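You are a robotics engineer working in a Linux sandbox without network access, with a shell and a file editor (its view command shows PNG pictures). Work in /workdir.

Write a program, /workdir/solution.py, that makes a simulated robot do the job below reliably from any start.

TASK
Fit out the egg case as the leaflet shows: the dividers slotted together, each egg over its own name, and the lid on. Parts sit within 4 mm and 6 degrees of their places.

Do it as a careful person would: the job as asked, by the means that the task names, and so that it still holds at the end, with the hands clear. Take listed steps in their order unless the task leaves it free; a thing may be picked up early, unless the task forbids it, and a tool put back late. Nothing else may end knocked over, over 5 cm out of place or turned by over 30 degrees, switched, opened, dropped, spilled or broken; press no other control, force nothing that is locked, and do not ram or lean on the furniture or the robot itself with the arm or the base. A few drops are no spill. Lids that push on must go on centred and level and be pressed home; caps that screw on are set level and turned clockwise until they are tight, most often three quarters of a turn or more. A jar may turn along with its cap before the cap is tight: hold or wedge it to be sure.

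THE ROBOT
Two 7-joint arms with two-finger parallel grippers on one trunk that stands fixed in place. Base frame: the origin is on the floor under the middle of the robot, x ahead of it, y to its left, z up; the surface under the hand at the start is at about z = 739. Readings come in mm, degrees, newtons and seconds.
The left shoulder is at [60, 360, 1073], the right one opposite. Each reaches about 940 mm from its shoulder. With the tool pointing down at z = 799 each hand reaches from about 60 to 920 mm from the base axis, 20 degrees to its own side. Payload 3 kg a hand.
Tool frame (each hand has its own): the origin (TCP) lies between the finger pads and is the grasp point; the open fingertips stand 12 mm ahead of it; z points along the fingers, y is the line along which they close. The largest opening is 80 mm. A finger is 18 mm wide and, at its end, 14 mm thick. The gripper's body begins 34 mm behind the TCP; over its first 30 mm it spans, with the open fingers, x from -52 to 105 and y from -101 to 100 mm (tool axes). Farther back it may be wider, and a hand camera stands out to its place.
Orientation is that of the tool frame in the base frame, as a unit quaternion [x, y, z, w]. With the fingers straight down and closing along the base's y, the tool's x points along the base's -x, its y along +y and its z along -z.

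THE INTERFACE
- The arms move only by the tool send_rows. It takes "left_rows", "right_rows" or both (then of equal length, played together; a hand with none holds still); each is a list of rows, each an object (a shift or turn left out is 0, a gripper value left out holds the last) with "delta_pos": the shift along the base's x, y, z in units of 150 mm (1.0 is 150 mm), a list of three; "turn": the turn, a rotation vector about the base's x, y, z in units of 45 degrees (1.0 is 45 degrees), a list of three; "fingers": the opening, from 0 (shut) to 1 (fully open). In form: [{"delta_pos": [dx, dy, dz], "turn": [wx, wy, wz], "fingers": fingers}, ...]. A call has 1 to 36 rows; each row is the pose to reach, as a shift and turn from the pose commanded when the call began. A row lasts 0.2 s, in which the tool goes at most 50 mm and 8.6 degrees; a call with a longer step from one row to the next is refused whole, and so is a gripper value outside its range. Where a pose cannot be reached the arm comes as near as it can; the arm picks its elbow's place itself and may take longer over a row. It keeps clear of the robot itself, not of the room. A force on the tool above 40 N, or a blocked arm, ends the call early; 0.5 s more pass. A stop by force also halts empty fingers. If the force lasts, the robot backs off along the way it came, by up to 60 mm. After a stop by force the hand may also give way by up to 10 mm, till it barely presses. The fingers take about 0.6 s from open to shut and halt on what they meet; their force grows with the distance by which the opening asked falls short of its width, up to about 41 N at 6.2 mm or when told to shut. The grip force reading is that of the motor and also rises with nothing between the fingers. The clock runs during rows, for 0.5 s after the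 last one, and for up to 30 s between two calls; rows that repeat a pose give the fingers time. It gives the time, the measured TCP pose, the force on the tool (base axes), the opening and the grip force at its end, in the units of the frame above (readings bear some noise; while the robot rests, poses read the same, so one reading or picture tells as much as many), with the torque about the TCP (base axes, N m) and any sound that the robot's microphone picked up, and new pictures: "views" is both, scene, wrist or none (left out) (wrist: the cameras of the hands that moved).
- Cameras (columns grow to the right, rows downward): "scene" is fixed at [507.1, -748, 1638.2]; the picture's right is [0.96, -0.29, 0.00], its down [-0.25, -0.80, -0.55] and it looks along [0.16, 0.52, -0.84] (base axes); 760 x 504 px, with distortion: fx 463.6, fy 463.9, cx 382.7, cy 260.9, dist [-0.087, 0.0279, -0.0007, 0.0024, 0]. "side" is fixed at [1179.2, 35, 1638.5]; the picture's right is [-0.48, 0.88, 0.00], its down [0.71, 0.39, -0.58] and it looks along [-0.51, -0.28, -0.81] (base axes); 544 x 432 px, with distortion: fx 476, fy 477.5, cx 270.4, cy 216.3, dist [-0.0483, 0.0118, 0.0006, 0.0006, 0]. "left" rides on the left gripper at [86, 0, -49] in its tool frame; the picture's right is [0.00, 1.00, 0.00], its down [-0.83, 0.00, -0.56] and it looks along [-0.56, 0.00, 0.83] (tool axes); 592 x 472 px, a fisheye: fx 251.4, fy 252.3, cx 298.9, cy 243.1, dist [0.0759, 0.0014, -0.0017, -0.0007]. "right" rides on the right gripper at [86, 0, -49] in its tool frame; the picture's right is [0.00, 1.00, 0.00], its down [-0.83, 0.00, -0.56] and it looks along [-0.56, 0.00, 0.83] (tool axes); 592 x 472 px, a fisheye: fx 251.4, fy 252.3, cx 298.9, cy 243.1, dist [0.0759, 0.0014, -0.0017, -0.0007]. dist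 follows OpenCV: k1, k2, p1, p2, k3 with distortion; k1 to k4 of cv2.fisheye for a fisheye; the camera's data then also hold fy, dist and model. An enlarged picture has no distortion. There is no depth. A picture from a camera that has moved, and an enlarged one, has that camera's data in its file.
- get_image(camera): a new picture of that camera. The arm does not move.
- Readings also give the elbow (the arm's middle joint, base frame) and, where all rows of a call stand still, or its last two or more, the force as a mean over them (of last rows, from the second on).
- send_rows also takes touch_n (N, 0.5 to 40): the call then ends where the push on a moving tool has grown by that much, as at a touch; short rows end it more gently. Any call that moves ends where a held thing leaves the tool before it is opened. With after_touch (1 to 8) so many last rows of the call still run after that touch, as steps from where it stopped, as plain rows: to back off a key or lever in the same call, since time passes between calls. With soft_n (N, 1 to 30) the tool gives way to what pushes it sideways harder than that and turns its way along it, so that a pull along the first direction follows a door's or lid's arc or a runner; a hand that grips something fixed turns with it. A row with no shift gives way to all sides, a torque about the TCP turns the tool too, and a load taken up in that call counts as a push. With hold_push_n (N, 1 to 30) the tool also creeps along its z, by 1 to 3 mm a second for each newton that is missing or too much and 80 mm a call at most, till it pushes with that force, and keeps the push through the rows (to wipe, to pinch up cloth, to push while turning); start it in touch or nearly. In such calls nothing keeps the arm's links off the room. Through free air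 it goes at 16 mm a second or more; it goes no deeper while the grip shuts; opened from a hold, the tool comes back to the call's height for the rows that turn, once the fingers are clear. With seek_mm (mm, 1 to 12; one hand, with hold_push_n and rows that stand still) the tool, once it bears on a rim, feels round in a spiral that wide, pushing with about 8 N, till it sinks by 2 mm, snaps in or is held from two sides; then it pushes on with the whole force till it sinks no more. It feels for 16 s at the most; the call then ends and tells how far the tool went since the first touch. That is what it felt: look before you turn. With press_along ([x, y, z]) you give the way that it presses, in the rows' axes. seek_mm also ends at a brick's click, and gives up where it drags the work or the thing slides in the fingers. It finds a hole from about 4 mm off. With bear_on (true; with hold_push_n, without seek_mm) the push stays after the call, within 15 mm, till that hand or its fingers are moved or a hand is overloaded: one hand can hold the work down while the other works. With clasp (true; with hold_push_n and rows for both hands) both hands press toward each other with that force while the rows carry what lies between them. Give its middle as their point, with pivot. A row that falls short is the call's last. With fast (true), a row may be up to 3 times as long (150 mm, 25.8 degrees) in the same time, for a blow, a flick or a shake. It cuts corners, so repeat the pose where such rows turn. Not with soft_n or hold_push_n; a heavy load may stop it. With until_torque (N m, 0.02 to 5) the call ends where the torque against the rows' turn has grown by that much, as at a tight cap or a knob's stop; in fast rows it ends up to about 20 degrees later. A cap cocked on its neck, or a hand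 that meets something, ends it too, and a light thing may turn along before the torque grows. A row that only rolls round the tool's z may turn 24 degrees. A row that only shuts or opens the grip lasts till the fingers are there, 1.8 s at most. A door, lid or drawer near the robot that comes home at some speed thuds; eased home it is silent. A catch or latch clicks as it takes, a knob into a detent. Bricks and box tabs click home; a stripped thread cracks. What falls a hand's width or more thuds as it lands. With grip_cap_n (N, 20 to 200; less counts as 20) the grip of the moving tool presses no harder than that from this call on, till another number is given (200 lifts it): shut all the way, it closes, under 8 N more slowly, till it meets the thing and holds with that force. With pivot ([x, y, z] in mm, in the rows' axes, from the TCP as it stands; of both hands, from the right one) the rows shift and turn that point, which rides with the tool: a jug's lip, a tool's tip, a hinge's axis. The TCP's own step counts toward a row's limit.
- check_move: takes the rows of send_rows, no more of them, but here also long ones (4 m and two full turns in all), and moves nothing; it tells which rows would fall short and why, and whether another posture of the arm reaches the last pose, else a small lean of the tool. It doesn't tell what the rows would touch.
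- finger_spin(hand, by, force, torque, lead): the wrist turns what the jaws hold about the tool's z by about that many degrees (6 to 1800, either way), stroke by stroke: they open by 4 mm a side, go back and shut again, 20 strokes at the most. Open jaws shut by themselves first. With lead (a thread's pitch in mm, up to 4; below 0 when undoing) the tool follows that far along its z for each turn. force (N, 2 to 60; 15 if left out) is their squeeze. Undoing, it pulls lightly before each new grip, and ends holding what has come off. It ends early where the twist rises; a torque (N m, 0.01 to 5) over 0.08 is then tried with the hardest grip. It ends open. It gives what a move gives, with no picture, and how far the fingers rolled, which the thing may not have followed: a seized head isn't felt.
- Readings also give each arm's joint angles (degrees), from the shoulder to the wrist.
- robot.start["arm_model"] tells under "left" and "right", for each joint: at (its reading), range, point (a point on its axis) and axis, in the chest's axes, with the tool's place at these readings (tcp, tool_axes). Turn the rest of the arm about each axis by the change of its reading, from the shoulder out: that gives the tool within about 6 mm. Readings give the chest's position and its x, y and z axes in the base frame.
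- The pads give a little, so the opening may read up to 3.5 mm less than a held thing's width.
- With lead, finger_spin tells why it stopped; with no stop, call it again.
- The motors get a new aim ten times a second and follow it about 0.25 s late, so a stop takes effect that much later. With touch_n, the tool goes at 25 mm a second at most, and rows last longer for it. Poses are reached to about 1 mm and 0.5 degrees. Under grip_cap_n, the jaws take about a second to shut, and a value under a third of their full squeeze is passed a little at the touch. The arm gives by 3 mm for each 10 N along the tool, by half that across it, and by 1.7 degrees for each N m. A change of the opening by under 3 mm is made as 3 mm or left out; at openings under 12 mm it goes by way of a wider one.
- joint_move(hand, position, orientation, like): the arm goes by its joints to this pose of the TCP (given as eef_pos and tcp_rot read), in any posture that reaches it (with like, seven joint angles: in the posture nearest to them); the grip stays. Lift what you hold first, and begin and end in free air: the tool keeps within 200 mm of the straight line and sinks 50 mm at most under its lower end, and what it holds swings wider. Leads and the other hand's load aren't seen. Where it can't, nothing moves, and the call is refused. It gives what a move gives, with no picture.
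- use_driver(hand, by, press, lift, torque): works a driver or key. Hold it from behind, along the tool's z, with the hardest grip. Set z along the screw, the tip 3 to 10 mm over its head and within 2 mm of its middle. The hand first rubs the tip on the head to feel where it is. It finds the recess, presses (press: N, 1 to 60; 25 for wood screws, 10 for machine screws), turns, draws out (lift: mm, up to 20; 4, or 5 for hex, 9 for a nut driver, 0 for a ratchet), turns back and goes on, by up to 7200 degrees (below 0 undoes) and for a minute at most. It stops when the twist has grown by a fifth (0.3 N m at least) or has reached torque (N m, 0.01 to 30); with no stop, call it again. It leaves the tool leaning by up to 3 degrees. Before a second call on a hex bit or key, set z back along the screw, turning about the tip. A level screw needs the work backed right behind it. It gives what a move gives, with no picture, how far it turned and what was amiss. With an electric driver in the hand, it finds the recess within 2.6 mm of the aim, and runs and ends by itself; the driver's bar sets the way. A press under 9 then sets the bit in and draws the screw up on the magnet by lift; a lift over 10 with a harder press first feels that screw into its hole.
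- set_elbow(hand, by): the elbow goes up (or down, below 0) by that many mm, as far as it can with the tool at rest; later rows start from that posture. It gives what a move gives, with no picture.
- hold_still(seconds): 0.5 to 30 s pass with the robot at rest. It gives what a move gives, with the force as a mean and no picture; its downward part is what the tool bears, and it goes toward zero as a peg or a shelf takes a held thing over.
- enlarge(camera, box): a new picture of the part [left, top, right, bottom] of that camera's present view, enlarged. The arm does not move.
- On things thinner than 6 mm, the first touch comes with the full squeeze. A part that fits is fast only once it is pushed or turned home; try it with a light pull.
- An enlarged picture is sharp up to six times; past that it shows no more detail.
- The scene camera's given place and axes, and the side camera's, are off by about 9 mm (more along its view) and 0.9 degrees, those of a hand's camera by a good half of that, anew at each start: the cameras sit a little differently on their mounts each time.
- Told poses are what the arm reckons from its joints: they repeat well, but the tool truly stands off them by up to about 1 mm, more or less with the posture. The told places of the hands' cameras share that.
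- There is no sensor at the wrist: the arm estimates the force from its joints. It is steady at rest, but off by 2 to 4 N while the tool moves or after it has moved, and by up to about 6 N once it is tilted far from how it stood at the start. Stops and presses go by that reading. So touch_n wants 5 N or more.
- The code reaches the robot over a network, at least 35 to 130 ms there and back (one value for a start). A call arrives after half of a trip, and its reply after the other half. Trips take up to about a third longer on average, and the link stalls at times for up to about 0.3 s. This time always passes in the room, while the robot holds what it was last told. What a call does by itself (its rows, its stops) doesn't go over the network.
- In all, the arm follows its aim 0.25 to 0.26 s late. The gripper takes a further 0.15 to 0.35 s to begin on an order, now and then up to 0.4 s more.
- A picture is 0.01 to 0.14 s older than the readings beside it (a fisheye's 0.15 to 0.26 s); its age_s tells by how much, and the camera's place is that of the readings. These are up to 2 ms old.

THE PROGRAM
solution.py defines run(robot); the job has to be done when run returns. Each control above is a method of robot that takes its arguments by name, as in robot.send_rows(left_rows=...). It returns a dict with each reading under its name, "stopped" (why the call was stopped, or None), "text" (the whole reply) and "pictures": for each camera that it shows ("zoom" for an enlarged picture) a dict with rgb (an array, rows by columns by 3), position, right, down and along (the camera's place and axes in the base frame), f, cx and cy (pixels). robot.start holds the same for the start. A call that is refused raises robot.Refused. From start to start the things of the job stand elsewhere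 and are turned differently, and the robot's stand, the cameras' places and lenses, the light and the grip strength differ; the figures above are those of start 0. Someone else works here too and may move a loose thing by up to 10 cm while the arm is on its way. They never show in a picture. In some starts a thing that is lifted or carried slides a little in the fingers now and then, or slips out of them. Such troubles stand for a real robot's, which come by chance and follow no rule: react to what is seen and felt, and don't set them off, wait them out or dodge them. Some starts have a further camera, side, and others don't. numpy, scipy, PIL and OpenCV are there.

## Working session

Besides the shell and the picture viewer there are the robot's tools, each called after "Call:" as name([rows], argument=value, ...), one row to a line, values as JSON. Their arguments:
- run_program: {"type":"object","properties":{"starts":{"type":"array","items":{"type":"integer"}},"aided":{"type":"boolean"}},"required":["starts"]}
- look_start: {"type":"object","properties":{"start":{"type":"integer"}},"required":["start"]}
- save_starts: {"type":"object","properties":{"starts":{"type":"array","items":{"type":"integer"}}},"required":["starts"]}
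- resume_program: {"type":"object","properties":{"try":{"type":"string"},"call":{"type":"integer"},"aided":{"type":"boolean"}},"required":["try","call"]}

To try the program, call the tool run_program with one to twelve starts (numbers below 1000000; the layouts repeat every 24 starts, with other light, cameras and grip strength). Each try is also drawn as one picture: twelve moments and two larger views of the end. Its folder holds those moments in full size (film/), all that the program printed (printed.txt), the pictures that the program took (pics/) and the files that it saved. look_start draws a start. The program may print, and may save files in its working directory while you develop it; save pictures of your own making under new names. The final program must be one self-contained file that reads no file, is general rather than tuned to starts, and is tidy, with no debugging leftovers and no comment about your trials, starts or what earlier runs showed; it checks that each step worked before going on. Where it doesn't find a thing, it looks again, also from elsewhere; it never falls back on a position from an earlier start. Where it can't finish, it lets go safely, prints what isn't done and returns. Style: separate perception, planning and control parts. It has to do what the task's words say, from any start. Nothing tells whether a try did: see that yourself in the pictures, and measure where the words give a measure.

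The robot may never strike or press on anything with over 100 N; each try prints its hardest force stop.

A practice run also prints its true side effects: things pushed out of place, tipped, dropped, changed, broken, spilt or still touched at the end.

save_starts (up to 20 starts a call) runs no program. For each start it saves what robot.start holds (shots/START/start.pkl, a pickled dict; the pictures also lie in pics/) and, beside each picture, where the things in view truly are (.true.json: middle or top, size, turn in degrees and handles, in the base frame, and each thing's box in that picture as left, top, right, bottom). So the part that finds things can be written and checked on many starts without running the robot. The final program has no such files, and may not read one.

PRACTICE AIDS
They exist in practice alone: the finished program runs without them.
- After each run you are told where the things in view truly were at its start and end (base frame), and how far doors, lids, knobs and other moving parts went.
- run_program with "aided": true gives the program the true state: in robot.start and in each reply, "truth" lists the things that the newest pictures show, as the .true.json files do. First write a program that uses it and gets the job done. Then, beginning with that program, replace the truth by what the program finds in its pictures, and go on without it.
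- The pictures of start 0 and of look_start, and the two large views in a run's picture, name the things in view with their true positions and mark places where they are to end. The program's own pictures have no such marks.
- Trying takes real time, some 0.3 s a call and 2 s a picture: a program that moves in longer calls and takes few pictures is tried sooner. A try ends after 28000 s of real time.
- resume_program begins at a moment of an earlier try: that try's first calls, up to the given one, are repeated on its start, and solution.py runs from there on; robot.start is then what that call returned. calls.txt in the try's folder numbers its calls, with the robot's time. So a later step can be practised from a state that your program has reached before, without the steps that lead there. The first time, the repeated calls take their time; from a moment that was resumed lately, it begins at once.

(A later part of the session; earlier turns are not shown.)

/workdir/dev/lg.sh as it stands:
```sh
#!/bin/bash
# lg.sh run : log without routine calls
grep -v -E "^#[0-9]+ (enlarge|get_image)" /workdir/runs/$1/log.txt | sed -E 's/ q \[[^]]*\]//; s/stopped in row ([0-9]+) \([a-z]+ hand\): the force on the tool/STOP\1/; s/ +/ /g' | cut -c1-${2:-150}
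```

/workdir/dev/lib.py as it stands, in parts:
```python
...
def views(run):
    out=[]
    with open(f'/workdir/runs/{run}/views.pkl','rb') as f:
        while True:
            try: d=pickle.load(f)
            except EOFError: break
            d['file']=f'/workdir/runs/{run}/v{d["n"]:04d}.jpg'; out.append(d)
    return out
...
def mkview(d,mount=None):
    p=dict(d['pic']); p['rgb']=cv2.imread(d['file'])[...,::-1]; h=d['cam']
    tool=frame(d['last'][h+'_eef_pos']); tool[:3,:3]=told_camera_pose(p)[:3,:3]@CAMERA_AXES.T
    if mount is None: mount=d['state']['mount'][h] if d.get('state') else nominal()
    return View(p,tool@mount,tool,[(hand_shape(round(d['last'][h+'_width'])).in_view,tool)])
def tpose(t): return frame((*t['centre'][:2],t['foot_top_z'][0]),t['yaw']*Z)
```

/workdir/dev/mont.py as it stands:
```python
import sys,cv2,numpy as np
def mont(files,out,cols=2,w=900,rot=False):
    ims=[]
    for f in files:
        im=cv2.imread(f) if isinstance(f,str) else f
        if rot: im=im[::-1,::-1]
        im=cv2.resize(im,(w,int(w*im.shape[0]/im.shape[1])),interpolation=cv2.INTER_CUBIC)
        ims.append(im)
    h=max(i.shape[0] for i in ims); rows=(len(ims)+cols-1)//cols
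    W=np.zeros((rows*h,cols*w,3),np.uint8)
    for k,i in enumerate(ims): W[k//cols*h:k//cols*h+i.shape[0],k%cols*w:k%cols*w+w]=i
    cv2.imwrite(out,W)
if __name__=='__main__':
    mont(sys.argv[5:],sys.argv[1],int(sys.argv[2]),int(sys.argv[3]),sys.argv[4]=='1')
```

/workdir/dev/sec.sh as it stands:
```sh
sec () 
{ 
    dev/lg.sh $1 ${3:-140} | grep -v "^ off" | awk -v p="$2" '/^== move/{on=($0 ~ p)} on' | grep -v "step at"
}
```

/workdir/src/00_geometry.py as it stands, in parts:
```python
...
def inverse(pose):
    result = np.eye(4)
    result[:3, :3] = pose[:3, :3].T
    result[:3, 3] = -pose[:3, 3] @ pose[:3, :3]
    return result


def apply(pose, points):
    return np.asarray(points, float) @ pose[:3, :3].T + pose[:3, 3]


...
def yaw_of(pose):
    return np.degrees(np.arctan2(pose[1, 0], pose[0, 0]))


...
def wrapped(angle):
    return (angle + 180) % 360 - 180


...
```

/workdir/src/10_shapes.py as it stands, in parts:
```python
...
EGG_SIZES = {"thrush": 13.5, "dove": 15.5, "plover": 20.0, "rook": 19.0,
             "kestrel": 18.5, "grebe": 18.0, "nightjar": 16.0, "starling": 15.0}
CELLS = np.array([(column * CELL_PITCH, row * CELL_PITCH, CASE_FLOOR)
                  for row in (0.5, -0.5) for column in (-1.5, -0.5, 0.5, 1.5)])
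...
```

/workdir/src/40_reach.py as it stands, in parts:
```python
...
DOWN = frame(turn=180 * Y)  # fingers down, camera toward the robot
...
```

```bash
cd /workdir && grep -E "^#[0-9]+ [0-9.]+ r |== move|SETBACK" runs/012_start6/log.txt | sed -E 's/F \[[^]]*\] //' | cut -c1-150 | tail -60
```

```text
#81 156.7 r 7  [637.7, 62.4, 804.8] w 10.6 q [41, 48, -7, 87, 22, 42, -84] 
== move middle short divider right True [ 13.5   0.   20.    0.   -0.  180. ] [  0.   0.   8.   0.   0. -90.]
#84 160.8 r 15  [747.4, -152.5, 799.6] w 10.6 q [27, 51, -13, 83, 14, 47, -104] 
#86 162.2 r 4  [747.1, -153.4, 785.8] w 10.6 q [26, 52, -12, 82, 14, 46, -104] 
#87 164.2 r 7 {'touch_n': 6.0} [748.0, -153.1, 759.6] w 10.6 q [26, 55, -12, 80, 14, 45, -104] 
#88 165.4 r 1  [748.1, -153.1, 759.7] w 3.3 q [26, 55, -12, 80, 14, 45, -104] 
#89 167.0 r 5  [747.3, -153.0, 774.2] w 3.3 q [27, 54, -13, 81, 15, 46, -105] 
#90 172.2 r 23  [618.1, 85.8, 815.9] w 3.3 q [61, 52, -29, 83, 30, 51, 8] 
#93 173.9 r 4  [617.9, 85.9, 812.2] w 3.3 q [61, 53, -29, 83, 30, 51, 8] 
#94 176.2 r 26 {'touch_n': 6.0} [618.9, 85.6, 796.6] w 3.3 q [60, 54, -28, 83, 30, 50, 8] stopped in row 9 (right hand): the force on the tool changed
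#95 184.0 r 36  [618.0, 85.6, 794.5] w 3.3 q [60, 54, -28, 83, 30, 49, 8] 
#96 188.0 r 19 {'touch_n': 6.0} [617.9, 85.4, 759.5] w 3.3 q [59, 58, -26, 81, 31, 47, 8] stopped in row 17 (right hand): the force on the tool change
#97 189.6 r 8 {'touch_n': 12} [618.1, 85.7, 759.4] w 3.3 q [59, 58, -26, 81, 31, 47, 8] stopped in row 5 (right hand): the force on the tool changed b
#98 190.8 r 1  [618.0, 85.7, 759.4] w 10.6 q [59, 58, -26, 81, 31, 47, 8] 
#99 192.8 r 7  [617.4, 85.7, 804.2] w 10.6 q [60, 53, -27, 84, 29, 49, 8] 
== move left short divider right True [ 13.5   0.   20.    0.   -0.  180. ] [-52.   0.   8.   0.   0. -90.]
#102 198.4 r 23  [710.8, -168.6, 800.1] w 10.6 q [27, 44, -11, 95, 12, 41, -104] 
#104 199.9 r 4  [711.0, -168.7, 785.1] w 10.6 q [26, 46, -11, 94, 12, 40, -104] 
#105 201.9 r 7 {'touch_n': 6.0} [711.2, -169.1, 759.6] w 10.6 q [26, 49, -11, 93, 14, 38, -105] 
#106 203.1 r 1  [711.2, -169.1, 759.6] w 3.3 q [26, 49, -11, 93, 14, 38, -105] 
#107 204.6 r 5  [711.4, -169.0, 774.9] w 3.3 q [27, 47, -11, 94, 13, 39, -105] 
#108 209.9 r 23  [605.7, 136.5, 815.5] w 3.3 q [61, 56, -26, 75, 27, 54, 14] 
#111 211.6 r 4  [605.7, 136.7, 811.9] w 3.3 q [61, 56, -26, 75, 27, 54, 14] 
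#112 217.1 r 26 {'touch_n': 6.0} [605.9, 136.3, 759.5] w 3.3 q [59, 62, -24, 73, 28, 50, 14] stopped in row 24 (right hand): the force on the tool cha
#113 218.6 r 8 {'touch_n': 12} [606.1, 136.6, 759.5] w 3.3 q [59, 62, -24, 73, 28, 50, 14] stopped in row 5 (right hand): the force on the tool change
#114 219.8 r 1  [606.1, 136.6, 759.5] w 10.6 q [59, 62, -24, 73, 28, 50, 14] 
#115 221.7 r 7  [606.4, 136.0, 804.3] w 10.6 q [60, 57, -25, 75, 26, 53, 15] 
== move right short divider right True [ 13.5   0.   20.    0.   -0.  180. ] [ 52.   0.   8.   0.   0. -90.]
#118 227.3 r 23  [674.3, -185.0, 799.2] w 10.6 q [26, 38, -10, 106, 11, 36, -104] 
#120 228.8 r 4  [674.1, -184.8, 785.9] w 10.6 q [25, 40, -10, 105, 11, 35, -104] 
#121 230.8 r 7 {'touch_n': 6.0} [674.3, -185.0, 760.1] w 10.6 q [25, 43, -9, 104, 11, 33, -105] 
#122 232.0 r 1  [674.3, -185.0, 760.1] w 3.3 q [25, 43, -9, 104, 11, 33, -105] 
#123 233.5 r 5  [674.8, -184.9, 774.7] w 3.3 q [26, 42, -10, 104, 12, 34, -105] 
#124 238.8 r 23  [632.5, 34.7, 816.5] w 3.3 q [56, 48, -26, 90, 27, 47, 4] 
#127 240.5 r 4  [631.4, 35.5, 812.7] w 3.3 q [56, 48, -26, 90, 27, 47, 5] 
#128 245.2 r 26 {'touch_n': 6.0} [632.3, 35.6, 769.8] w 3.3 q [55, 53, -24, 88, 28, 44, 4] stopped in row 20 (right hand): the force on the tool chang
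#129 252.9 r 36  [631.8, 36.2, 768.3] w 3.3 q [54, 53, -24, 88, 28, 44, 4] 
#130 254.7 r 8 {'touch_n': 6.0} [631.5, 36.3, 759.9] w 3.3 q [54, 54, -23, 87, 28, 43, 4] stopped in row 6 (right hand): the force on the tool changed
#131 256.3 r 8 {'touch_n': 12} [631.6, 36.4, 759.9] w 3.3 q [54, 54, -23, 87, 28, 43, 4] stopped in row 5 (right hand): the force on the tool changed 
#132 257.8 r 1  [631.3, 35.5, 759.9] w 10.6 q [54, 54, -23, 87, 28, 43, 4] 
#133 259.8 r 7  [632.1, 35.4, 804.5] w 10.6 q [55, 49, -24, 89, 26, 46, 5] 
== move dove egg left True [-0.   -0.   30.55  0.   -0.   90.  ] [-26.    26.    14.25   0.     0.     0.  ]
#136 264.7 r 19  [450.2, -480.3, 1002.9] w 10.6 q [34, -29, -51, 148, -28, 54, 4] 
== move plover egg left True [-0.   -0.   33.62  0.   -0.   90.  ] [26.   26.   11.18  0.    0.    0.  ]
== move thrush egg left True [-0.    0.   29.19  0.   -0.    0.  ] [-78.    26.    39.61   0.     0.     0.  ]
== move rook egg left True [-0.   -1.66 32.76 12.   -0.   -0.  ] [78.   26.   30.67  0.    0.    0.  ]
== move nightjar egg left True [  0.     0.    30.89  -0.    -0.   -90.  ] [ 26.   -26.    13.91   0.     0.     0.  ]
== move grebe egg left True [  0.     0.    32.25  -0.    -0.   -90.  ] [-26.   -26.    12.55   0.     0.     0.  ]
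== move starling egg left True [-0.    0.84 30.17 -6.   -0.    0.  ] [ 78.   -26.    36.12   0.     0.     0.  ]
SETBACK the starling egg was not where it had been
== move starling egg left True [-0.    0.84 30.17 -6.   -0.    0.  ] [ 78.   -26.    36.12   0.     0.     0.  ]
== move kestrel egg left True [ -0.     1.66  32.42 -12.    -0.     0.  ] [-78.   -26.    31.28   0.     0.     0.  ]
== move lid right True [ -0.77  -2.87  33.67  43.65  33.49 -98.04] [ 0.  0. 49.  0.  0.  0.]
#266 465.4 r 22  [805.5, -249.4, 854.6] w 30.4 q [146, -58, -130, 93, -96, 32, -64] 
#267 467.8 r 9  [924.2, -172.8, 805.2] w 30.4 q [163, -97, -104, 48, -128, 40, -120] 
#269 469.1 r 4  [922.7, -173.3, 796.1] w 30.4 q [163, -98, -104, 47, -128, 38, -120]  right hand out of reach, approached as far as the arm can: row 3
#270 470.2 r 3  [921.7, -172.6, 794.2] w 30.4 q [163, -98, -104, 47, -128, 38, -120]  right hand out of reach, approached as far as the arm can: row 3
#271 471.2 r 7 {'touch_n': 6.0} [920.4, -173.6, 789.6] w 30.4 q [163, -99, -104, 47, -128, 38, -120]  right hand out of reach, approached as far as th
#272 472.4 r 1  [920.4, -173.6, 789.7] w 0.0 q [163, -99, -104, 47, -128, 38, -120] 
SETBACK the fingers did not get hold of the lid
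```

```bash
cd /workdir/dev && cat > t20.py <<'P'
from lib import *
import sys
vs=views('012_start0')
print(vs[-1]['truth'][0]); print([t['name'] for t in vs[-1]['truth']])
P
python3 t20.py | cut -c1-700; cd ..; . dev/sec.sh; sec 012_start0 thrush; sec 012_start3 thrush
```

```text
{'name': 'egg case', 'centre': [670.0, -212.0, 767.0], 'size': [222.0, 118.0, 56.0], 'yaw': -145.0, 'tilt': 0, 'foot_top_z': [739.0, 795.0]}
['egg case', 'long divider', 'short divider', 'short divider', 'short divider', 'boxed thrush egg', 'boxed dove egg', 'boxed plover egg', 'boxed rook egg', 'boxed kestrel egg', 'boxed grebe egg', 'boxed nightjar egg', 'boxed starling egg', 'glazed lid', 'divider rack', 'egg case leaflet']
== move thrush egg right True [ 0. -0. 29.19 0. -0. 180. ] [-78. 26. 39.61 0. 0. 0. ]
#205 330.3 r 12 [759.3, -31.1, 808.9] F [0.2, 1.5, 0.2] w 27.9 
inspect thrush egg [-0.11 -0.85 0.58 0. 0. -0.67] 0.88
#207 331.9 r 4 [758.6, -31.3, 795.1] F [-0.1, 0.7, 0.3] w 27.9 
#208 333.9 r 7 {'touch_n': 6.0} [758.9, -31.2, 768.9] F [0.8, 0.9, -1.2] w 27.9 
grasp err [0.28 0.04 0.05] [0.25 0.06 0.12]
#209 335.0 r 1 [758.9, -31.1, 768.7] F [0.4, -0.3, -0.8] w 18.3 
#210 336.6 r 5 [758.9, -31.2, 783.7] F [0.0, -0.3, -0.4] w 18.3 
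#211 340.6 r 16 [746.6, -186.8, 834.0] F [1.0, 1.1, -1.1] w 18.3 
hold thrush egg [ 0.06 0. -1.25 0.22 0.18 0.23] 0.75 [ 0.25 0.02 -1.46 0.44 0.94 0.12] 0.76
inspect case [-0.48 0. 0.5 0. 0. -0.01] 0.85
miss [-0.69 -0.62 0.55] [-0.57 -0.09 -0.16]
#214 342.3 r 4 [747.0, -186.0, 830.7] F [0.4, 0.0, -0.2] w 18.3 
fall 33.17783992941713
#215 344.1 r 6 {'touch_n': 6.0} [747.4, -186.0, 808.5] F [-0.6, 2.8, -1.2] w 18.3 
release err [ 0.11 0.18 -0.13] [ 0.02 -0.26 -0.15]
#216 345.3 r 1 [747.5, -186.2, 808.5] F [0.9, 3.5, -0.2] w 22.3 
#217 347.2 r 7 [747.9, -187.0, 853.7] F [0.5, 0.7, -1.8] w 22.3 
inspect case [-0.96 2.13 0.64 0. 0. -0.94] 0.83
check thrush egg [ 0.31 -3.44 0.35 0.27 -0.12 2.39] 0.84
== move thrush egg right True [ -0. -1.07 29.19 11.77 -11.77 89.44] [-78. 26. 40.63 0. 0. 0. ]
#153 271.6 r 20 [737.6, 84.8, 825.3] F [0.0, -2.8, 0.1] w 34.8 
#154 273.6 r 7 [733.7, 106.3, 802.9] F [1.7, -2.7, -0.4] w 34.8 
inspect thrush egg [-0.06 0.9 0.42 0. 0. -0.2 ] 0.86
#156 275.2 r 4 [735.0, 107.2, 788.8] F [0.2, -2.4, 0.3] w 34.8 
#157 277.2 r 7 {'touch_n': 6.0} [735.2, 107.1, 763.2] F [-0.6, -2.3, 1.3] w 34.8 
grasp err [0.26 0. 0.28] [ 0.09 -0.33 0.23]
#158 278.4 r 1 [735.2, 107.1, 763.3] F [0.9, -1.8, 0.5] w 25.9 
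#159 280.0 r 5 [735.1, 107.3, 778.2] F [0.6, -1.9, -1.3] w 25.9 
#160 283.9 r 16 [807.0, -25.7, 829.2] F [0.1, -1.0, -0.4] w 25.9 
hold thrush egg [-0.12 0.05 -0.22 -0.02 0.76 -0.21] 0.80 [ 1.28 0.03 -0.69 0.14 -2.65 0.05] 0.77
inspect case [ 0.32 -1.08 0.58 0. 0. -0.16] 0.77
miss [0.97 0. 0.15] [-0.03 0.59 0.51]
#163 285.6 r 4 [806.0, -25.9, 826.4] F [-0.7, -2.3, -1.7] w 25.9 
fall 32.416359967661386
#164 287.6 r 6 {'touch_n': 6.0} [805.8, -25.9, 804.1] F [0.3, -2.7, -0.1] w 25.9 STOP6 changed by as much as was asked; the commanded pose n
release err [-0.23 -0.2 0.63] [ 0.04 0.07 -0.03]
#165 288.8 r 1 [805.7, -25.8, 804.1] F [0.0, -1.7, -0.6] w 30.0 
#166 290.8 r 7 [805.5, -26.2, 848.9] F [0.3, -1.8, -0.5] w 30.0 
inspect case [0.31 0.06 0.59 0. 0. 0.12] 0.76
check thrush egg [ 0.53 -1.16 0.07 0.1 -0.12 -4.33] 0.85
```

```bash
cd /workdir/dev && cat > eggs.py <<'P'
# true pose of each egg in the case frame: in hand at line-up, after release
from lib import *
import sys
for run in sys.argv[1:]:
    vs=views(run); out=[]
    for i,(name,cell) in enumerate(zip(EGG_SIZES,CELLS)):
        def rel(d):
            T={t['name']:t for t in d['truth'] or []}
            if 'egg case' not in T or f'boxed {name} egg' not in T: return None
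            c,e=T['egg case'],T[f'boxed {name} egg']
            p=apply(inverse(tpose(c)),e['centre'])-cell
            return p[0],p[1],wrapped(e['yaw']-c['yaw']),e['tilt']
        held=[k for k,d in enumerate(vs) if any(h[0]==name+' egg' for h in d['state']['hold'].values())]
        if not held or held[-1]+1>=len(vs): continue
        a,b=rel(vs[held[-1]]),rel(vs[held[-1]+1])
        f=lambda r:'-' if r is None else '%.1f,%.1f,%.0f/%.0f'%r
        out.append(f'{name[:4]} {f(b)}')
    print(run,' | '.join(out))
P
python3 eggs.py 011_start5 012_start{0,1,3,4,6,7,8,9,19}; cd ..; grep -h "^check.*egg" runs/012_start*/log.txt runs/011_start5/log.txt | sed -E 's/[][]//g' | awk '{printf "%s(%.1f,%.1f,%.0f) ", substr($2,1,4),$4,$5,$9} END{print ""}' | fold -w 200
```

```text
011_start5 thru -1.9,-1.5,-2/0 | dove 0.1,0.3,0/0 | plov -0.8,0.8,0/0 | rook -0.2,-0.9,-2/0 | kest -0.8,0.8,-2/0 | greb -0.7,0.6,-1/0 | nigh -0.6,-0.7,-1/0 | star -0.5,-1.0,-1/0
012_start0 thru 1.4,-2.9,2/0 | dove -0.6,-1.3,0/0 | plov 0.1,0.9,0/0 | rook 0.8,-0.6,0/0 | kest 0.6,0.9,0/0 | greb -0.4,0.5,0/0 | nigh 0.9,-0.1,0/0 | star -0.3,0.9,-1/0
012_start1 thru 0.0,0.3,0/0 | dove -0.9,0.1,0/0 | plov 0.1,-0.1,0/0 | rook -0.9,-0.3,-1/0 | kest -0.2,1.3,0/0 | greb -0.1,-0.9,0/0 | nigh -0.1,-0.1,0/0 | star -1.1,0.7,-1/0
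012_start3 thru 1.1,-1.8,-4/0 | dove 0.3,0.8,0/0 | plov -0.5,0.3,0/0 | rook -0.9,-1.1,1/0 | kest 0.3,-0.2,0/0 | greb 1.4,0.0,0/0 | nigh 0.3,0.5,0/0 | star 0.2,1.2,0/0
012_start4 thru -1.5,-0.1,-2/0 | dove -0.3,-1.3,-1/0 | plov -0.3,-0.6,0/0 | rook -0.2,-0.9,-1/0 | kest -0.8,0.8,-1/0 | greb 0.4,-1.4,0/0 | nigh 0.4,-0.7,-1/0 | star 0.5,-0.9,-1/0
012_start6 thru -1.3,-1.1,-3/0 | dove -0.5,0.2,1/0 | plov 0.2,0.5,0/0 | rook -1.4,0.2,0/0 | kest -1.8,-0.5,-1/0 | greb -0.2,-0.5,-159/0 | nigh -0.5,0.1,0/0 | star -0.9,0.6,-1/0
012_start7 thru 0.1,0.2,-1/0 | dove -0.4,0.1,0/0 | plov 0.1,0.4,0/0 | rook -0.0,-0.7,-1/0 | kest -0.6,-0.6,-2/0 | greb -0.1,-0.4,0/0 | nigh 0.4,-0.1,-1/0 | star -0.1,-0.2,0/0
012_start8 thru -0.8,0.7,-3/0 | dove 0.8,0.3,0/0 | plov 0.3,-0.8,-1/0 | rook -1.1,-0.7,-1/0 | kest -1.0,0.0,-2/0 | greb -5.3,7.7,19/120 | nigh -1.8,-0.1,0/0 | star -2.3,-1.2,-1/0
012_start9 thru -0.1,-0.7,-2/0 | dove 0.1,0.7,-1/0 | plov 0.9,1.3,0/0 | rook 0.7,-0.0,-1/0 | kest -1.3,0.8,0/0 | greb 0.9,1.3,0/0 | nigh 0.7,-0.1,-1/0 | star 0.1,0.7,1/0
012_start19 thru -0.9,-0.4,-2/0 | dove -0.1,0.4,-1/0 | plov -0.6,0.4,-1/0 | rook -1.7,-1.4,-1/0 | kest -0.6,1.1,-2/0 | greb -0.4,-0.1,0/0 | nigh -0.8,-0.1,0/0 | star -2.2,0.3,-1/0
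dove(-0.2,-0.5,0) plov(-0.2,0.3,1) thru(0.3,-3.4,2) rook(0.3,0.1,-0) nigh(-0.3,-0.4,-0) greb(-0.4,0.7,0) star(-0.2,-0.1,-2) kest(0.3,0.4,0) dove(-0.5,0.1,-0) plov(0.1,-0.7,-1) thru(-0.2,0.8,-0) rook(-
0.5,0.0,-1) nigh(-0.2,-0.4,-1) greb(-0.4,-0.4,-1) star(-0.3,0.1,-1) kest(0.2,0.9,-0) dove(-0.2,-0.2,-1) plov(-0.4,-0.1,0) thru(-0.0,-0.1,-1) rook(-1.1,-0.6,-1) nigh(0.0,-0.3,-1) greb(-0.0,-0.1,-1) sta
r(-1.7,0.8,-1) kest(0.8,1.0,-1) dove(0.1,0.4,-0) plov(-0.5,-0.4,-0) thru(0.5,-1.2,-4) rook(-0.5,-2.3,0) nigh(-0.2,-0.2,-1) greb(0.7,0.2,-1) star(-0.1,0.4,-1) kest(-0.4,0.2,-1) dove(-0.6,-0.7,-0) plov(
0.1,-0.3,-0) thru(-0.9,0.1,-1) rook(-0.3,-0.3,-1) nigh(0.3,-0.9,-2) greb(0.2,-1.0,-1) star(0.6,0.1,-1) kest(-0.2,0.5,-1) dove(-0.4,0.3,0) plov(-0.1,0.0,-0) thru(-0.8,0.0,-2) rook(-1.2,-0.2,-1) nigh(-0
.3,-0.1,-0) greb(0.0,-0.6,-2) star(-0.8,0.3,-1) kest(-1.1,0.3,-1) dove(-0.1,0.1,-1) plov(-0.3,-0.1,-0) thru(-0.3,0.5,-1) rook(-0.5,-0.1,-1) nigh(-0.0,0.1,-1) greb(0.2,0.1,-1) star(0.2,0.5,-0) kest(-0.
5,-0.8,-1) dove(0.5,-0.4,0) plov(-0.2,-0.4,-1) thru(-0.9,0.1,-1) rook(-0.5,-0.5,-1) nigh(-0.5,0.1,-1) greb(0.2,0.7,3) star(-0.9,-0.3,-1) kest(-0.5,0.1,-1) dove(-0.2,0.8,0) plov(-0.2,1.2,1) thru(-0.4,-
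0.3,-1) rook(-0.2,-0.0,-1) nigh(-0.1,0.5,-1) greb(0.5,1.3,0) star(0.1,1.4,1) kest(-1.1,0.5,-0) dove(0.5,0.1,-1) plov(0.1,0.3,-0) thru(-1.0,-0.5,-1) rook(0.1,-0.2,-1) nigh(-0.3,-0.0,-1) greb(-0.5,-0.4,
-1) star(1.0,-0.1,0) kest(0.8,0.2,-1) 
```

```bash
cd /workdir && python3 dev/mont.py pics/a.png 4 480 0 runs/012_start2/v0051.jpg runs/012_start2/v0057.jpg runs/012_start2/v0058.jpg $(for s in 0 1 3 4 6 7 8 9 19; do n=$(awk '/^== move long/{on=1} on&&/enlarge/{print substr($1,2); exit}' runs/012_start$s/log.txt); printf "runs/012_start$s/v%04d.jpg " $n; done); . dev/sec.sh; sec 012_start2 "long" 220; sec 012_start8 grebe 160
```

```text
== move long divider right True [ 26. 0. 20. 0. -0. 180.] [0. 0. 8. 0. 0. 0.]
#49 92.6 l 15 [450.1, 479.9, 1003.1] F [2.1, -1.0, 0.6] w 17.8 
#50 96.4 r 16 [782.6, -265.3, 802.1] F [-0.9, -1.5, -0.7] w 12.1 
inspect long divider [ 0.73 -0.24 -0.37 0. 0. -0.05] 0.71
#52 98.0 r 4 [782.4, -266.4, 789.1] F [1.0, 0.4, -0.9] w 12.1 
#53 100.0 r 7 {'touch_n': 6.0} [783.0, -265.9, 762.5] F [1.4, -1.7, 0.0] w 12.1 
grasp err [ 0.45 0.12 -0.07] [ 0. -0.16 0.15]
#54 101.0 r 1 [783.1, -265.9, 762.6] F [1.7, -0.5, 1.1] w 3.6 
#55 102.7 r 5 [782.6, -266.0, 777.8] F [0.2, -0.8, -4.1] w 3.6 
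#56 104.5 r 17 [775.5, -250.4, 822.0] F [0.5, -0.7, -0.1] w 0.0 stopped in row 5 (right hand): the held thing left the tool; the commanded pose is now the measured one
SETBACK the right hand did not get through
== move grebe egg left True [-0. -0. 32.25 0. -0. 90. ] [-26. -26. 12.55 0. 0. 0. ]
#220 391.2 l 12 [540.6, 280.2, 822.2] F [0.7, 0.1, 1.1] w 43.7 
inspect grebe egg [-0.26 -0.83 0.48 0. 0. 0.08] 0.85
#222 392.7 l 4 [539.9, 279.6, 808.0] F [1.2, 0.6, 0.9] w 43.7 
#223 394.7 l 7 {'touch_n': 6.0} [539.7, 279.0, 781.3] F [1.0, -0.1, -0.1] w 43.7 
grasp err [-0.18 -0.47 -0.69] [-0. 0. -0.15]
#224 396.2 l 1 [539.7, 279.0, 781.4] F [1.0, -0.1, -0.1] w 34.7 
#225 397.7 l 5 [539.6, 279.2, 797.3] F [1.0, 0.2, -0.9] w 34.7 
#226 401.4 l 15 [703.2, 171.7, 847.4] F [0.9, 0.2, 0.0] w 34.7 
hold grebe egg [ 0.04 0.03 1.5 -2.8 0.05 1.43] 0.77 [-0.01 -0.01 1.55 -2.94 -0.01 1.28] 0.78
inspect case [0.2 0.2 0.2 0. 0. 0.04] 0.9
#229 404.3 l 10 [702.7, 171.1, 848.4] F [1.1, -0.3, -0.6] w 33.2 
hold grebe egg [ 1.57 -0.29 1. -1.33 0.04 4.4 ] 0.45 [ 2.9 -0.59 1.54 -0.59 -13.54 5.17] 0.57
inspect case [ 0.16 -0.13 0.16 0. 0. -0. ] 0.89
#232 407.6 l 12 [705.5, 172.6, 849.8] F [0.0, 0.1, -0.9] w 33.2 
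hold grebe egg [-0.6 0.13 0.58 -2.03 0.28 3.61] 0.64 [-0.85 0.14 0.69 -2.07 0.82 3.58] 0.65
inspect case [ 0.2 -0.02 0.23 0. 0. 0.02] 0.88
#235 410.5 l 10 [705.6, 172.3, 849.9] F [0.6, -0.6, 0.4] w 33.2 
hold grebe egg [-0.25 -0.12 0.08 -0.69 0.56 -0.59] 0.66 [-0.44 -0.06 0.1 -0.49 1.34 0.11] 0.64
inspect case [-0.05 -0.02 0.08 0. 0. -0.02] 0.88
miss [ 0.66 -0.07 -0.62] [0.52 0.58 0.6 ]
#238 412.3 l 4 [705.2, 172.6, 847.8] F [0.0, -1.6, -0.4] w 33.2 
fall 5.80595993380383
#239 413.8 l 11 {'touch_n': 6.0} [704.7, 172.5, 835.2] F [0.6, -0.5, -0.2] w 33.2 STOP5 changed by as much as was asked; the commanded pose now lies on the row'
#240 415.4 l 20 {'touch_n': 6.0} [707.0, 172.8, 831.1] F [2.2, -0.6, 0.3] w 33.2 STOP5 changed by as much as was asked; the commanded pose now lies on the row's
#241 416.9 l 18 {'touch_n': 6.0} [706.7, 173.1, 830.4] F [2.1, 0.4, 0.3] w 33.2 STOP4 changed by as much as was asked; the commanded pose now lies on the row's 
release err [ 1.76 0.73 32.08] [-0.31 -0.43 0.2 ]
#242 418.4 l 1 [705.2, 172.2, 830.1] F [0.5, -0.8, -0.1] w 37.2 
#243 420.3 l 7 [703.4, 175.3, 875.3] F [0.5, -0.1, -0.9] w 37.2 
inspect case [-0.05 -0.56 0.17 0. 0. 0.13] 0.88
check grebe egg [ 0.16 0.71 0.44 -0.05 0.6 2.6 ] 0.29
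```

View /workdir/pics/a.png

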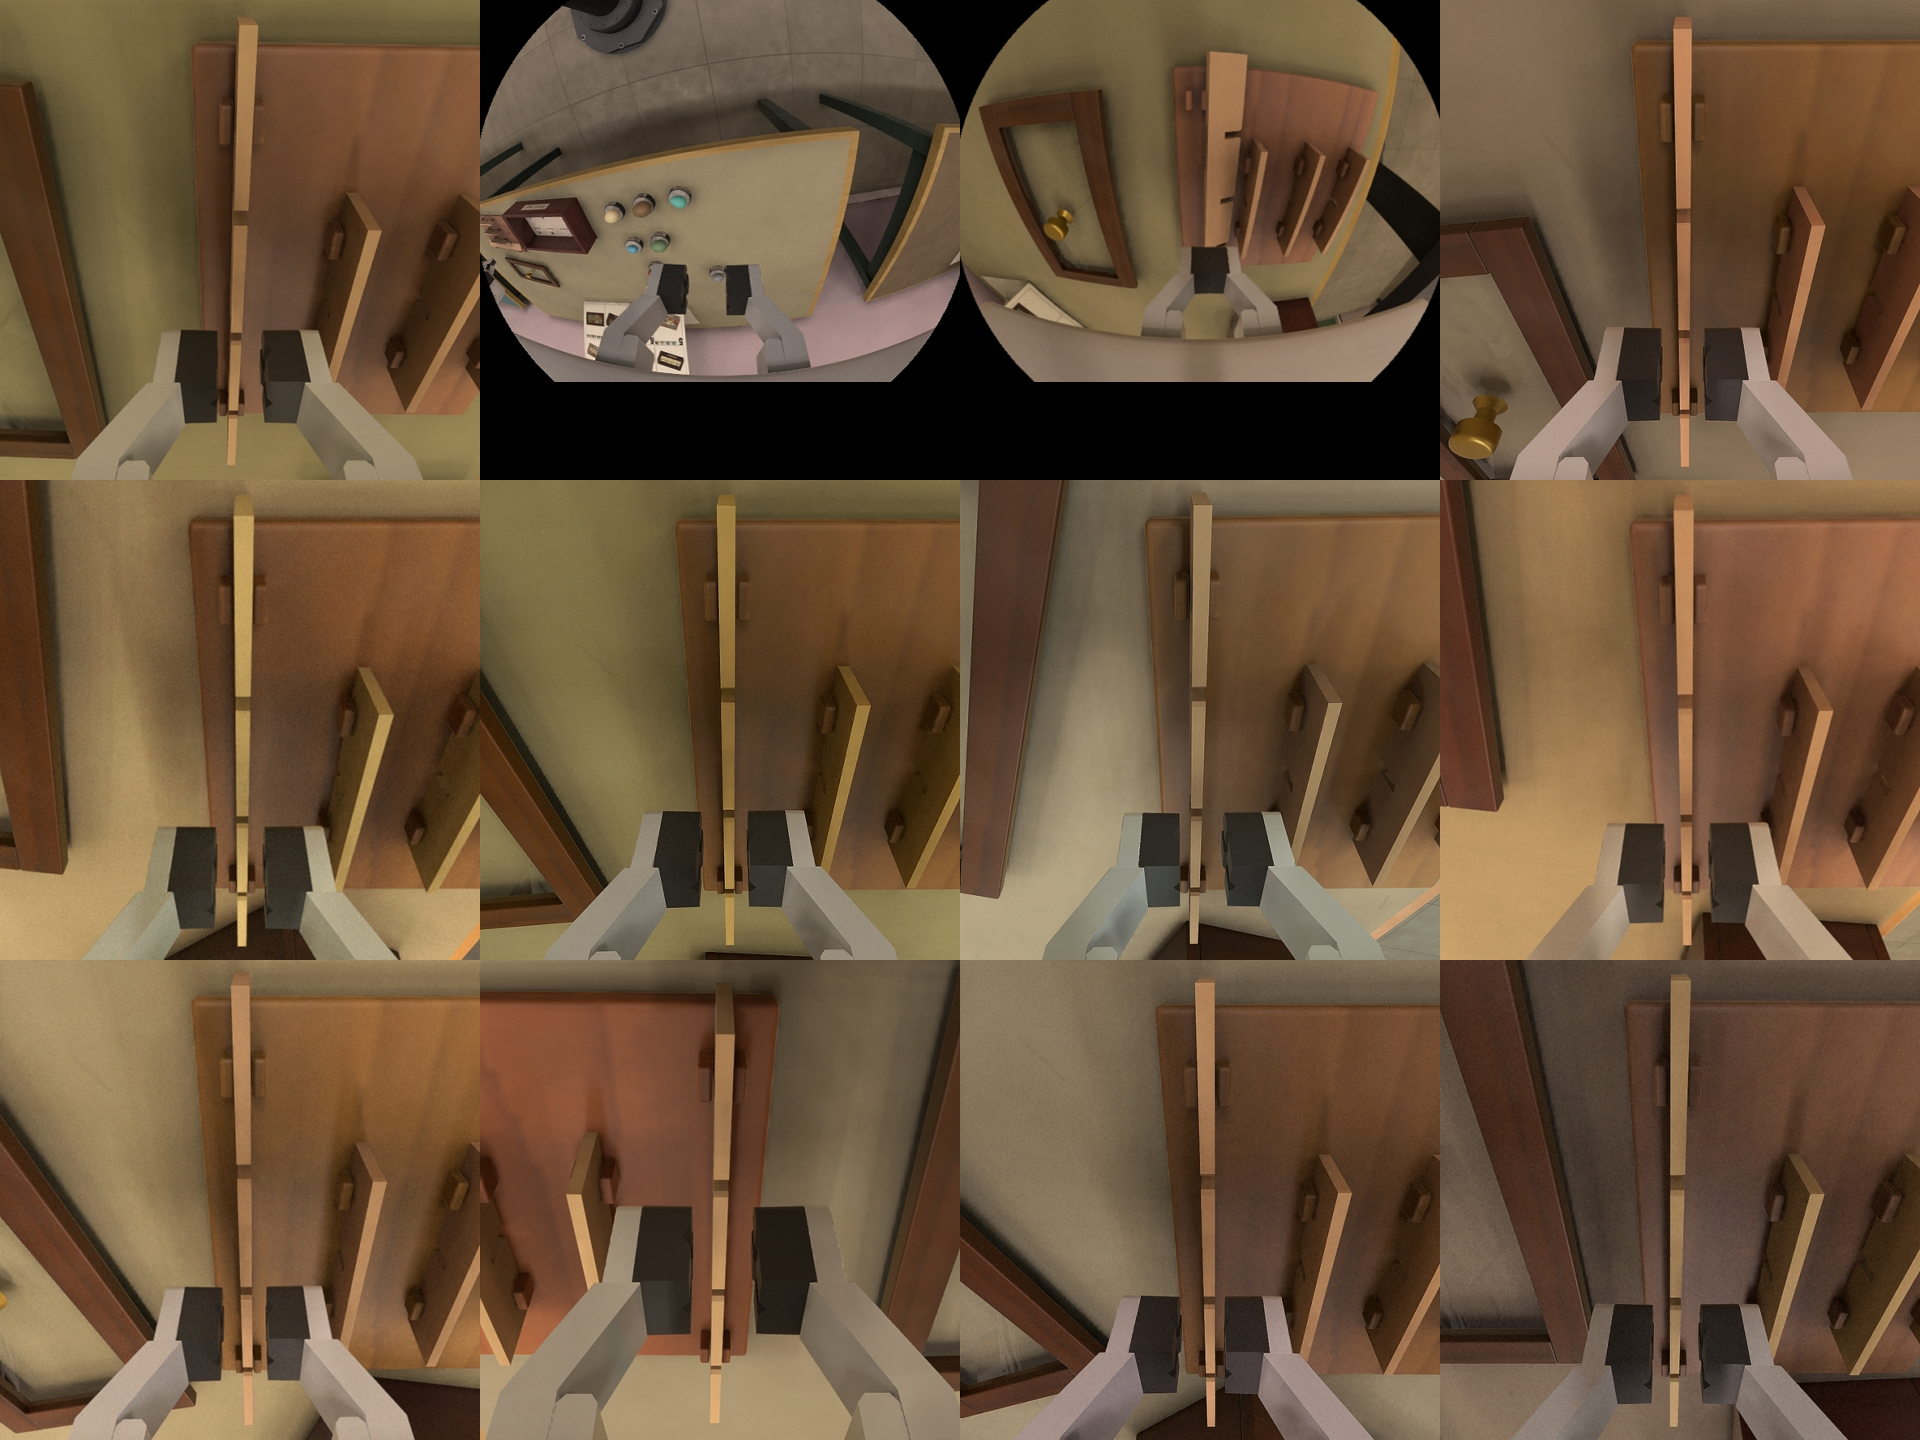

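```bash
cd /workdir/dev && cat > t21.py <<'P'
from lib import *
vs={d['n']:d for d in views('012_start8')}
for n in (221,227,230,233,236,244):
    d=vs[n]; v=mkview(d); t=[t for t in d['truth'] if 'grebe' in t['name']][0]
    print(n,apply(inverse(v.tool),t['centre']),t['yaw'],yaw_of(v.tool@DOWN),t['tilt'],t['size'])
P
python3 t21.py; cd ..; python3 dev/mont.py pics/a.png 4 400 0 runs/012_start8/v02{27,30,36,44}.jpg; grep -h "^hold.*egg" runs/012_start*/log.txt | sed -E 's/\[[^]]*\]//g' | awk '{print $4}' | sort -n | tr '\n' ' '; echo; grep -h "^hold.*divider" runs/012_start*/log.txt | sed -E 's/\[[^]]*\]//g' | awk '{print $(NF-1)}' | sort -n | tr '\n' ' '; echo;  grep -h "^hold lid" runs/012_start*/log.txt | sed -E 's/\[[^]]*\]//g' | awk '{print $(NF-1)}' | sort -n | tr '\n' ' '; echo; for k in egg divider lid; do grep -h "^check.*$k" runs/012_start*/log.txt | awk '{print $NF}' | sort -n | tr '\n' ' '; echo; done
```

```text
221 [ 0.57 -1.15 53.2 ] -49.0 40.59060378281712 0 [42.0, 42.0, 38.0]
227 [-0.63 -0.89 14.4 ] -82.0 8.428607702924664 4 [42.0, 42.0, 38.0]
230 [-1.22  0.46 16.4 ] -82.0 10.00975339105233 11 [42.0, 42.0, 38.0]
233 [-0.62  1.17 17.12] -80.0 14.135207093411656 17 [42.0, 42.0, 38.0]
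236 [-0.91  0.74 16.12] -76.0 18.270044268544673 16 [42.0, 42.0, 38.0]
244 [-29.09   6.64  97.03] -62.0 17.655638759940516 120 [42.0, 42.0, 38.0]
0.38 0.45 0.58 0.63 0.64 0.66 0.66 0.71 0.71 0.72 0.72 0.72 0.73 0.73 0.73 0.74 0.75 0.75 0.75 0.75 0.75 0.76 0.76 0.76 0.76 0.76 0.76 0.76 0.76 0.76 0.77 0.77 0.77 0.77 0.77 0.77 0.77 0.78 0.78 0.78 0.78 0.78 0.78 0.78 0.78 0.78 0.79 0.79 0.79 0.79 0.79 0.79 0.79 0.79 0.79 0.79 0.79 0.80 0.80 0.80 0.80 0.80 0.80 0.80 0.81 0.81 0.81 0.82 0.82 0.82 0.83 0.83 0.83 0.83 0.84 0.84 0.86 0.88 0.92 0.92 
0.32 0.42 0.54 0.59 0.59 0.69 0.70 0.74 0.74 0.74 0.75 0.75 0.76 0.77 0.78 0.78 0.79 0.79 0.81 0.81 0.82 0.82 0.82 0.82 0.83 0.83 0.83 0.84 0.84 0.84 0.86 0.86 0.88 0.89 0.90 0.90 0.90 0.90 0.90 0.90 0.91 0.91 0.91 0.91 0.92 0.92 0.92 0.93 0.94 0.94 0.94 0.94 
0.57 0.75 0.80 0.81 0.81 0.82 0.82 0.82 0.82 0.83 0.83 0.83 0.84 0.84 0.85 0.86 0.86 0.87 0.89 0.89 0.90 
0.29 0.64 0.77 0.78 0.79 0.79 0.79 0.8 0.8 0.8 0.8 0.8 0.81 0.81 0.82 0.82 0.82 0.82 0.83 0.83 0.84 0.84 0.84 0.84 0.84 0.84 0.84 0.85 0.85 0.86 0.86 0.86 0.86 0.86 0.87 0.87 0.87 0.87 0.87 0.88 0.88 0.88 0.88 0.88 0.89 0.89 0.89 0.89 0.89 0.89 0.89 0.89 0.9 0.9 0.9 0.9 0.91 0.91 0.91 0.92 0.94 0.94 0.95 0.96 0.96 0.96 0.97 0.97 0.97 0.98 0.98 0.98 
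0.8 0.81 0.83 0.85 0.87 0.89 0.9 0.9 0.92 0.92 0.93 0.94 0.94 0.96 0.96 0.96 0.96 0.96 0.96 0.97 0.97 0.97 0.97 0.97 0.98 0.98 0.98 0.98 0.98 0.98 0.98 0.98 0.98 0.98 0.98 0.99 
0.78 0.83 0.83 0.87 0.89 0.9 0.91 
```

View /workdir/pics/a.png

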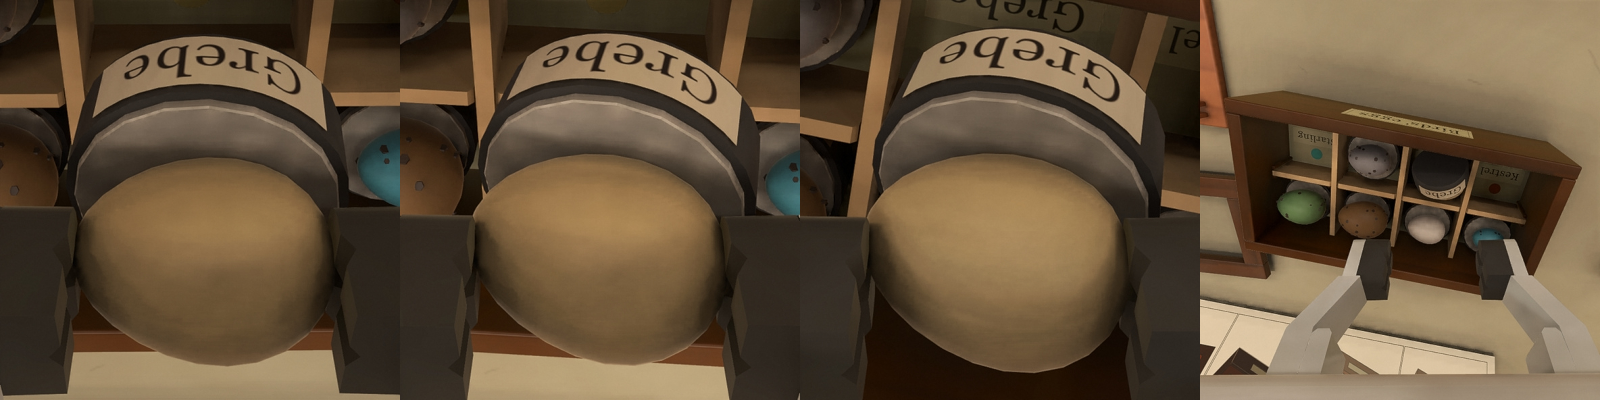

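```bash
cd /workdir && grep "^hold" runs/01[12]_start*/log.txt | sed -E 's/runs.01._start//; s/.log.txt:hold//; s/ +/ /g' | python3 -c "
import sys,re
import numpy as np
for l in sys.stdin:
    m=re.findall(r'\[([^]]*)\] ([0-9.]+)',l)
    a=np.array(m[0][0].split(),float); b=np.array(m[1][0].split(),float)
    if float(m[0][1])<.69 or float(m[1][1])>float(m[0][1])+.04 or abs(a[3:]).max()>2.2 or abs(a[:3]).max()>1.9: print(l.strip())
"
```

```text
0 long divider [-1.57 -0.04 -0.34 -0. -0.32 0.06] 0.54 [ 0.44 -0.02 1.41 -0. -14.6 0.02] 0.87
0 right short divider [-0. -0.05 -0.15 0. 0.08 -0.08] 0.84 [ 0.57 -0.04 -1.01 0. -0.26 -0.08] 0.93
1 lid [ 1.24 -0.17 0.29 0.08 -4.13 -0.16] 0.83 [ 1.31 -0.17 0.36 0.08 -4.28 -0.16] 0.83
1 lid [ 1.02 0.13 0.36 0.26 -4.25 -0.59] 0.89 [ 1.07 0.12 0.4 0.25 -4.37 -0.59] 0.89
19 left short divider [ 0.38 -0.17 0.44 -0. 0.05 -0.24] 0.70 [-0.4 -0.1 2.41 -0. 4.61 -0.35] 0.89
19 right short divider [ 0.2 -0.12 -0.01 0. 0.98 -0.16] 0.75 [-0.26 -0.07 1.37 -0. 2.71 -0.22] 0.90
19 thrush egg [-0.3 -0.04 0.92 -0.68 -0.08 2.5 ] 0.76 [ 0.66 -0.01 0.89 -1.08 -3.73 1.62] 0.79
19 nightjar egg [ 0.09 -0.12 2.6 -3.08 -0.26 2.75] 0.79 [ 0.08 -0.15 2.62 -3.2 -0.3 2.63] 0.80
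19 starling egg [ 2.25 -0.46 1.62 -0.94 0.52 0.78] 0.38 [-0.8 -0.04 6.42 -0.65 4.27 -0.74] 0.74
19 lid [ 1.09 -0.22 0.03 -0.82 -4.03 -1.19] 0.83 [ 1.18 -0.26 0.1 -0.84 -4.2 -1.22] 0.82
19 lid [ 0.91 0.01 0.29 -0.45 -3.9 -1.45] 0.84 [ 0.97 -0.01 0.34 -0.46 -4.03 -1.47] 0.85
6 long divider [ 0.09 -0.19 -0.34 0. -0.58 0.07] 0.32 [ 2.15 0.11 -5.1 0. 7.89 -0.05] 0.47
6 long divider [-0.11 -0.08 0.09 -0. -0.87 0.17] 0.42 [-2.42 -0.11 4.2 0. 2.69 0.16] 0.72
6 grebe egg [-0.17 0.22 0.39 0.48 -0.6 0.3 ] 0.58 [-0.07 0.22 0.32 0.49 -0.72 0.57] 0.58
8 long divider [-0.14 -0.19 -0.59 -0. -0.57 -0.05] 0.78 [-0.73 -0.2 -1.45 0. 0.24 -0.05] 0.88
8 long divider [-0.12 -0.04 0.22 0. 0.12 -0.06] 0.69 [ 1.87 -0.02 -1.93 -0. -8.84 -0.06] 0.78
8 long divider [-0.04 0.01 0.01 -0. -0.03 0.02] 0.77 [-0.9 0.04 1.39 0. -3.51 0.06] 0.82
8 long divider [-0.45 0.03 -0.37 0. -0.21 -0.06] 0.74 [ 1.44 -0. 0.88 0. -7.67 -0.06] 0.79
8 long divider [-0.01 0.02 0.06 0. -0.01 -0. ] 0.83 [-2.3 0.09 1.57 0. -2.48 0.09] 0.91
8 rook egg [ 0.62 -0.35 0.3 -1.52 -0.87 3.69] 0.76 [ 0.66 -0.34 0.31 -1.53 -1.17 3.61] 0.76
8 nightjar egg [ 0.36 -0.04 1.06 -3.34 0.1 2.32] 0.77 [ 1.66 0.16 0.62 -2.83 -3.35 2.27] 0.77
8 grebe egg [ 0.04 0.03 1.5 -2.8 0.05 1.43] 0.77 [-0.01 -0.01 1.55 -2.94 -0.01 1.28] 0.78
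8 grebe egg [ 1.57 -0.29 1. -1.33 0.04 4.4 ] 0.45 [ 2.9 -0.59 1.54 -0.59 -13.54 5.17] 0.57
8 grebe egg [-0.6 0.13 0.58 -2.03 0.28 3.61] 0.64 [-0.85 0.14 0.69 -2.07 0.82 3.58] 0.65
8 grebe egg [-0.25 -0.12 0.08 -0.69 0.56 -0.59] 0.66 [-0.44 -0.06 0.1 -0.49 1.34 0.11] 0.64
8 lid [-1.01 -0.39 0.57 0.07 0.04 -0.22] 0.57 [-2.19 -0.07 3.31 -0.99 -0.45 -0.75] 0.87
9 long divider [ 0.42 0.32 0.56 0. -0.99 0.23] 0.59 [-0.07 -0.04 2.95 -0. -8.99 -0.08] 0.76
9 long divider [-1.13 0.04 -0.34 -0. 0.14 0.16] 0.59 [ 0.53 0.07 -0.42 0. -12.32 -0.15] 0.84
9 rook egg [ 0.66 -0.43 0.47 -0.1 -0.24 6.16] 0.73 [ 0.78 -0.4 0.41 -0.13 -0.58 6.03] 0.73
9 nightjar egg [-0.18 -0.08 0.28 -0.2 -0.25 -0.39] 0.63 [ 1.29 -0.12 0.01 -0.38 -4.96 -0.76] 0.65
9 grebe egg [-0.12 -0.03 -0.03 0.01 -0.49 -0.05] 0.66 [-0.11 -0.04 -0.03 -0.07 -0.83 -0.11] 0.66
```

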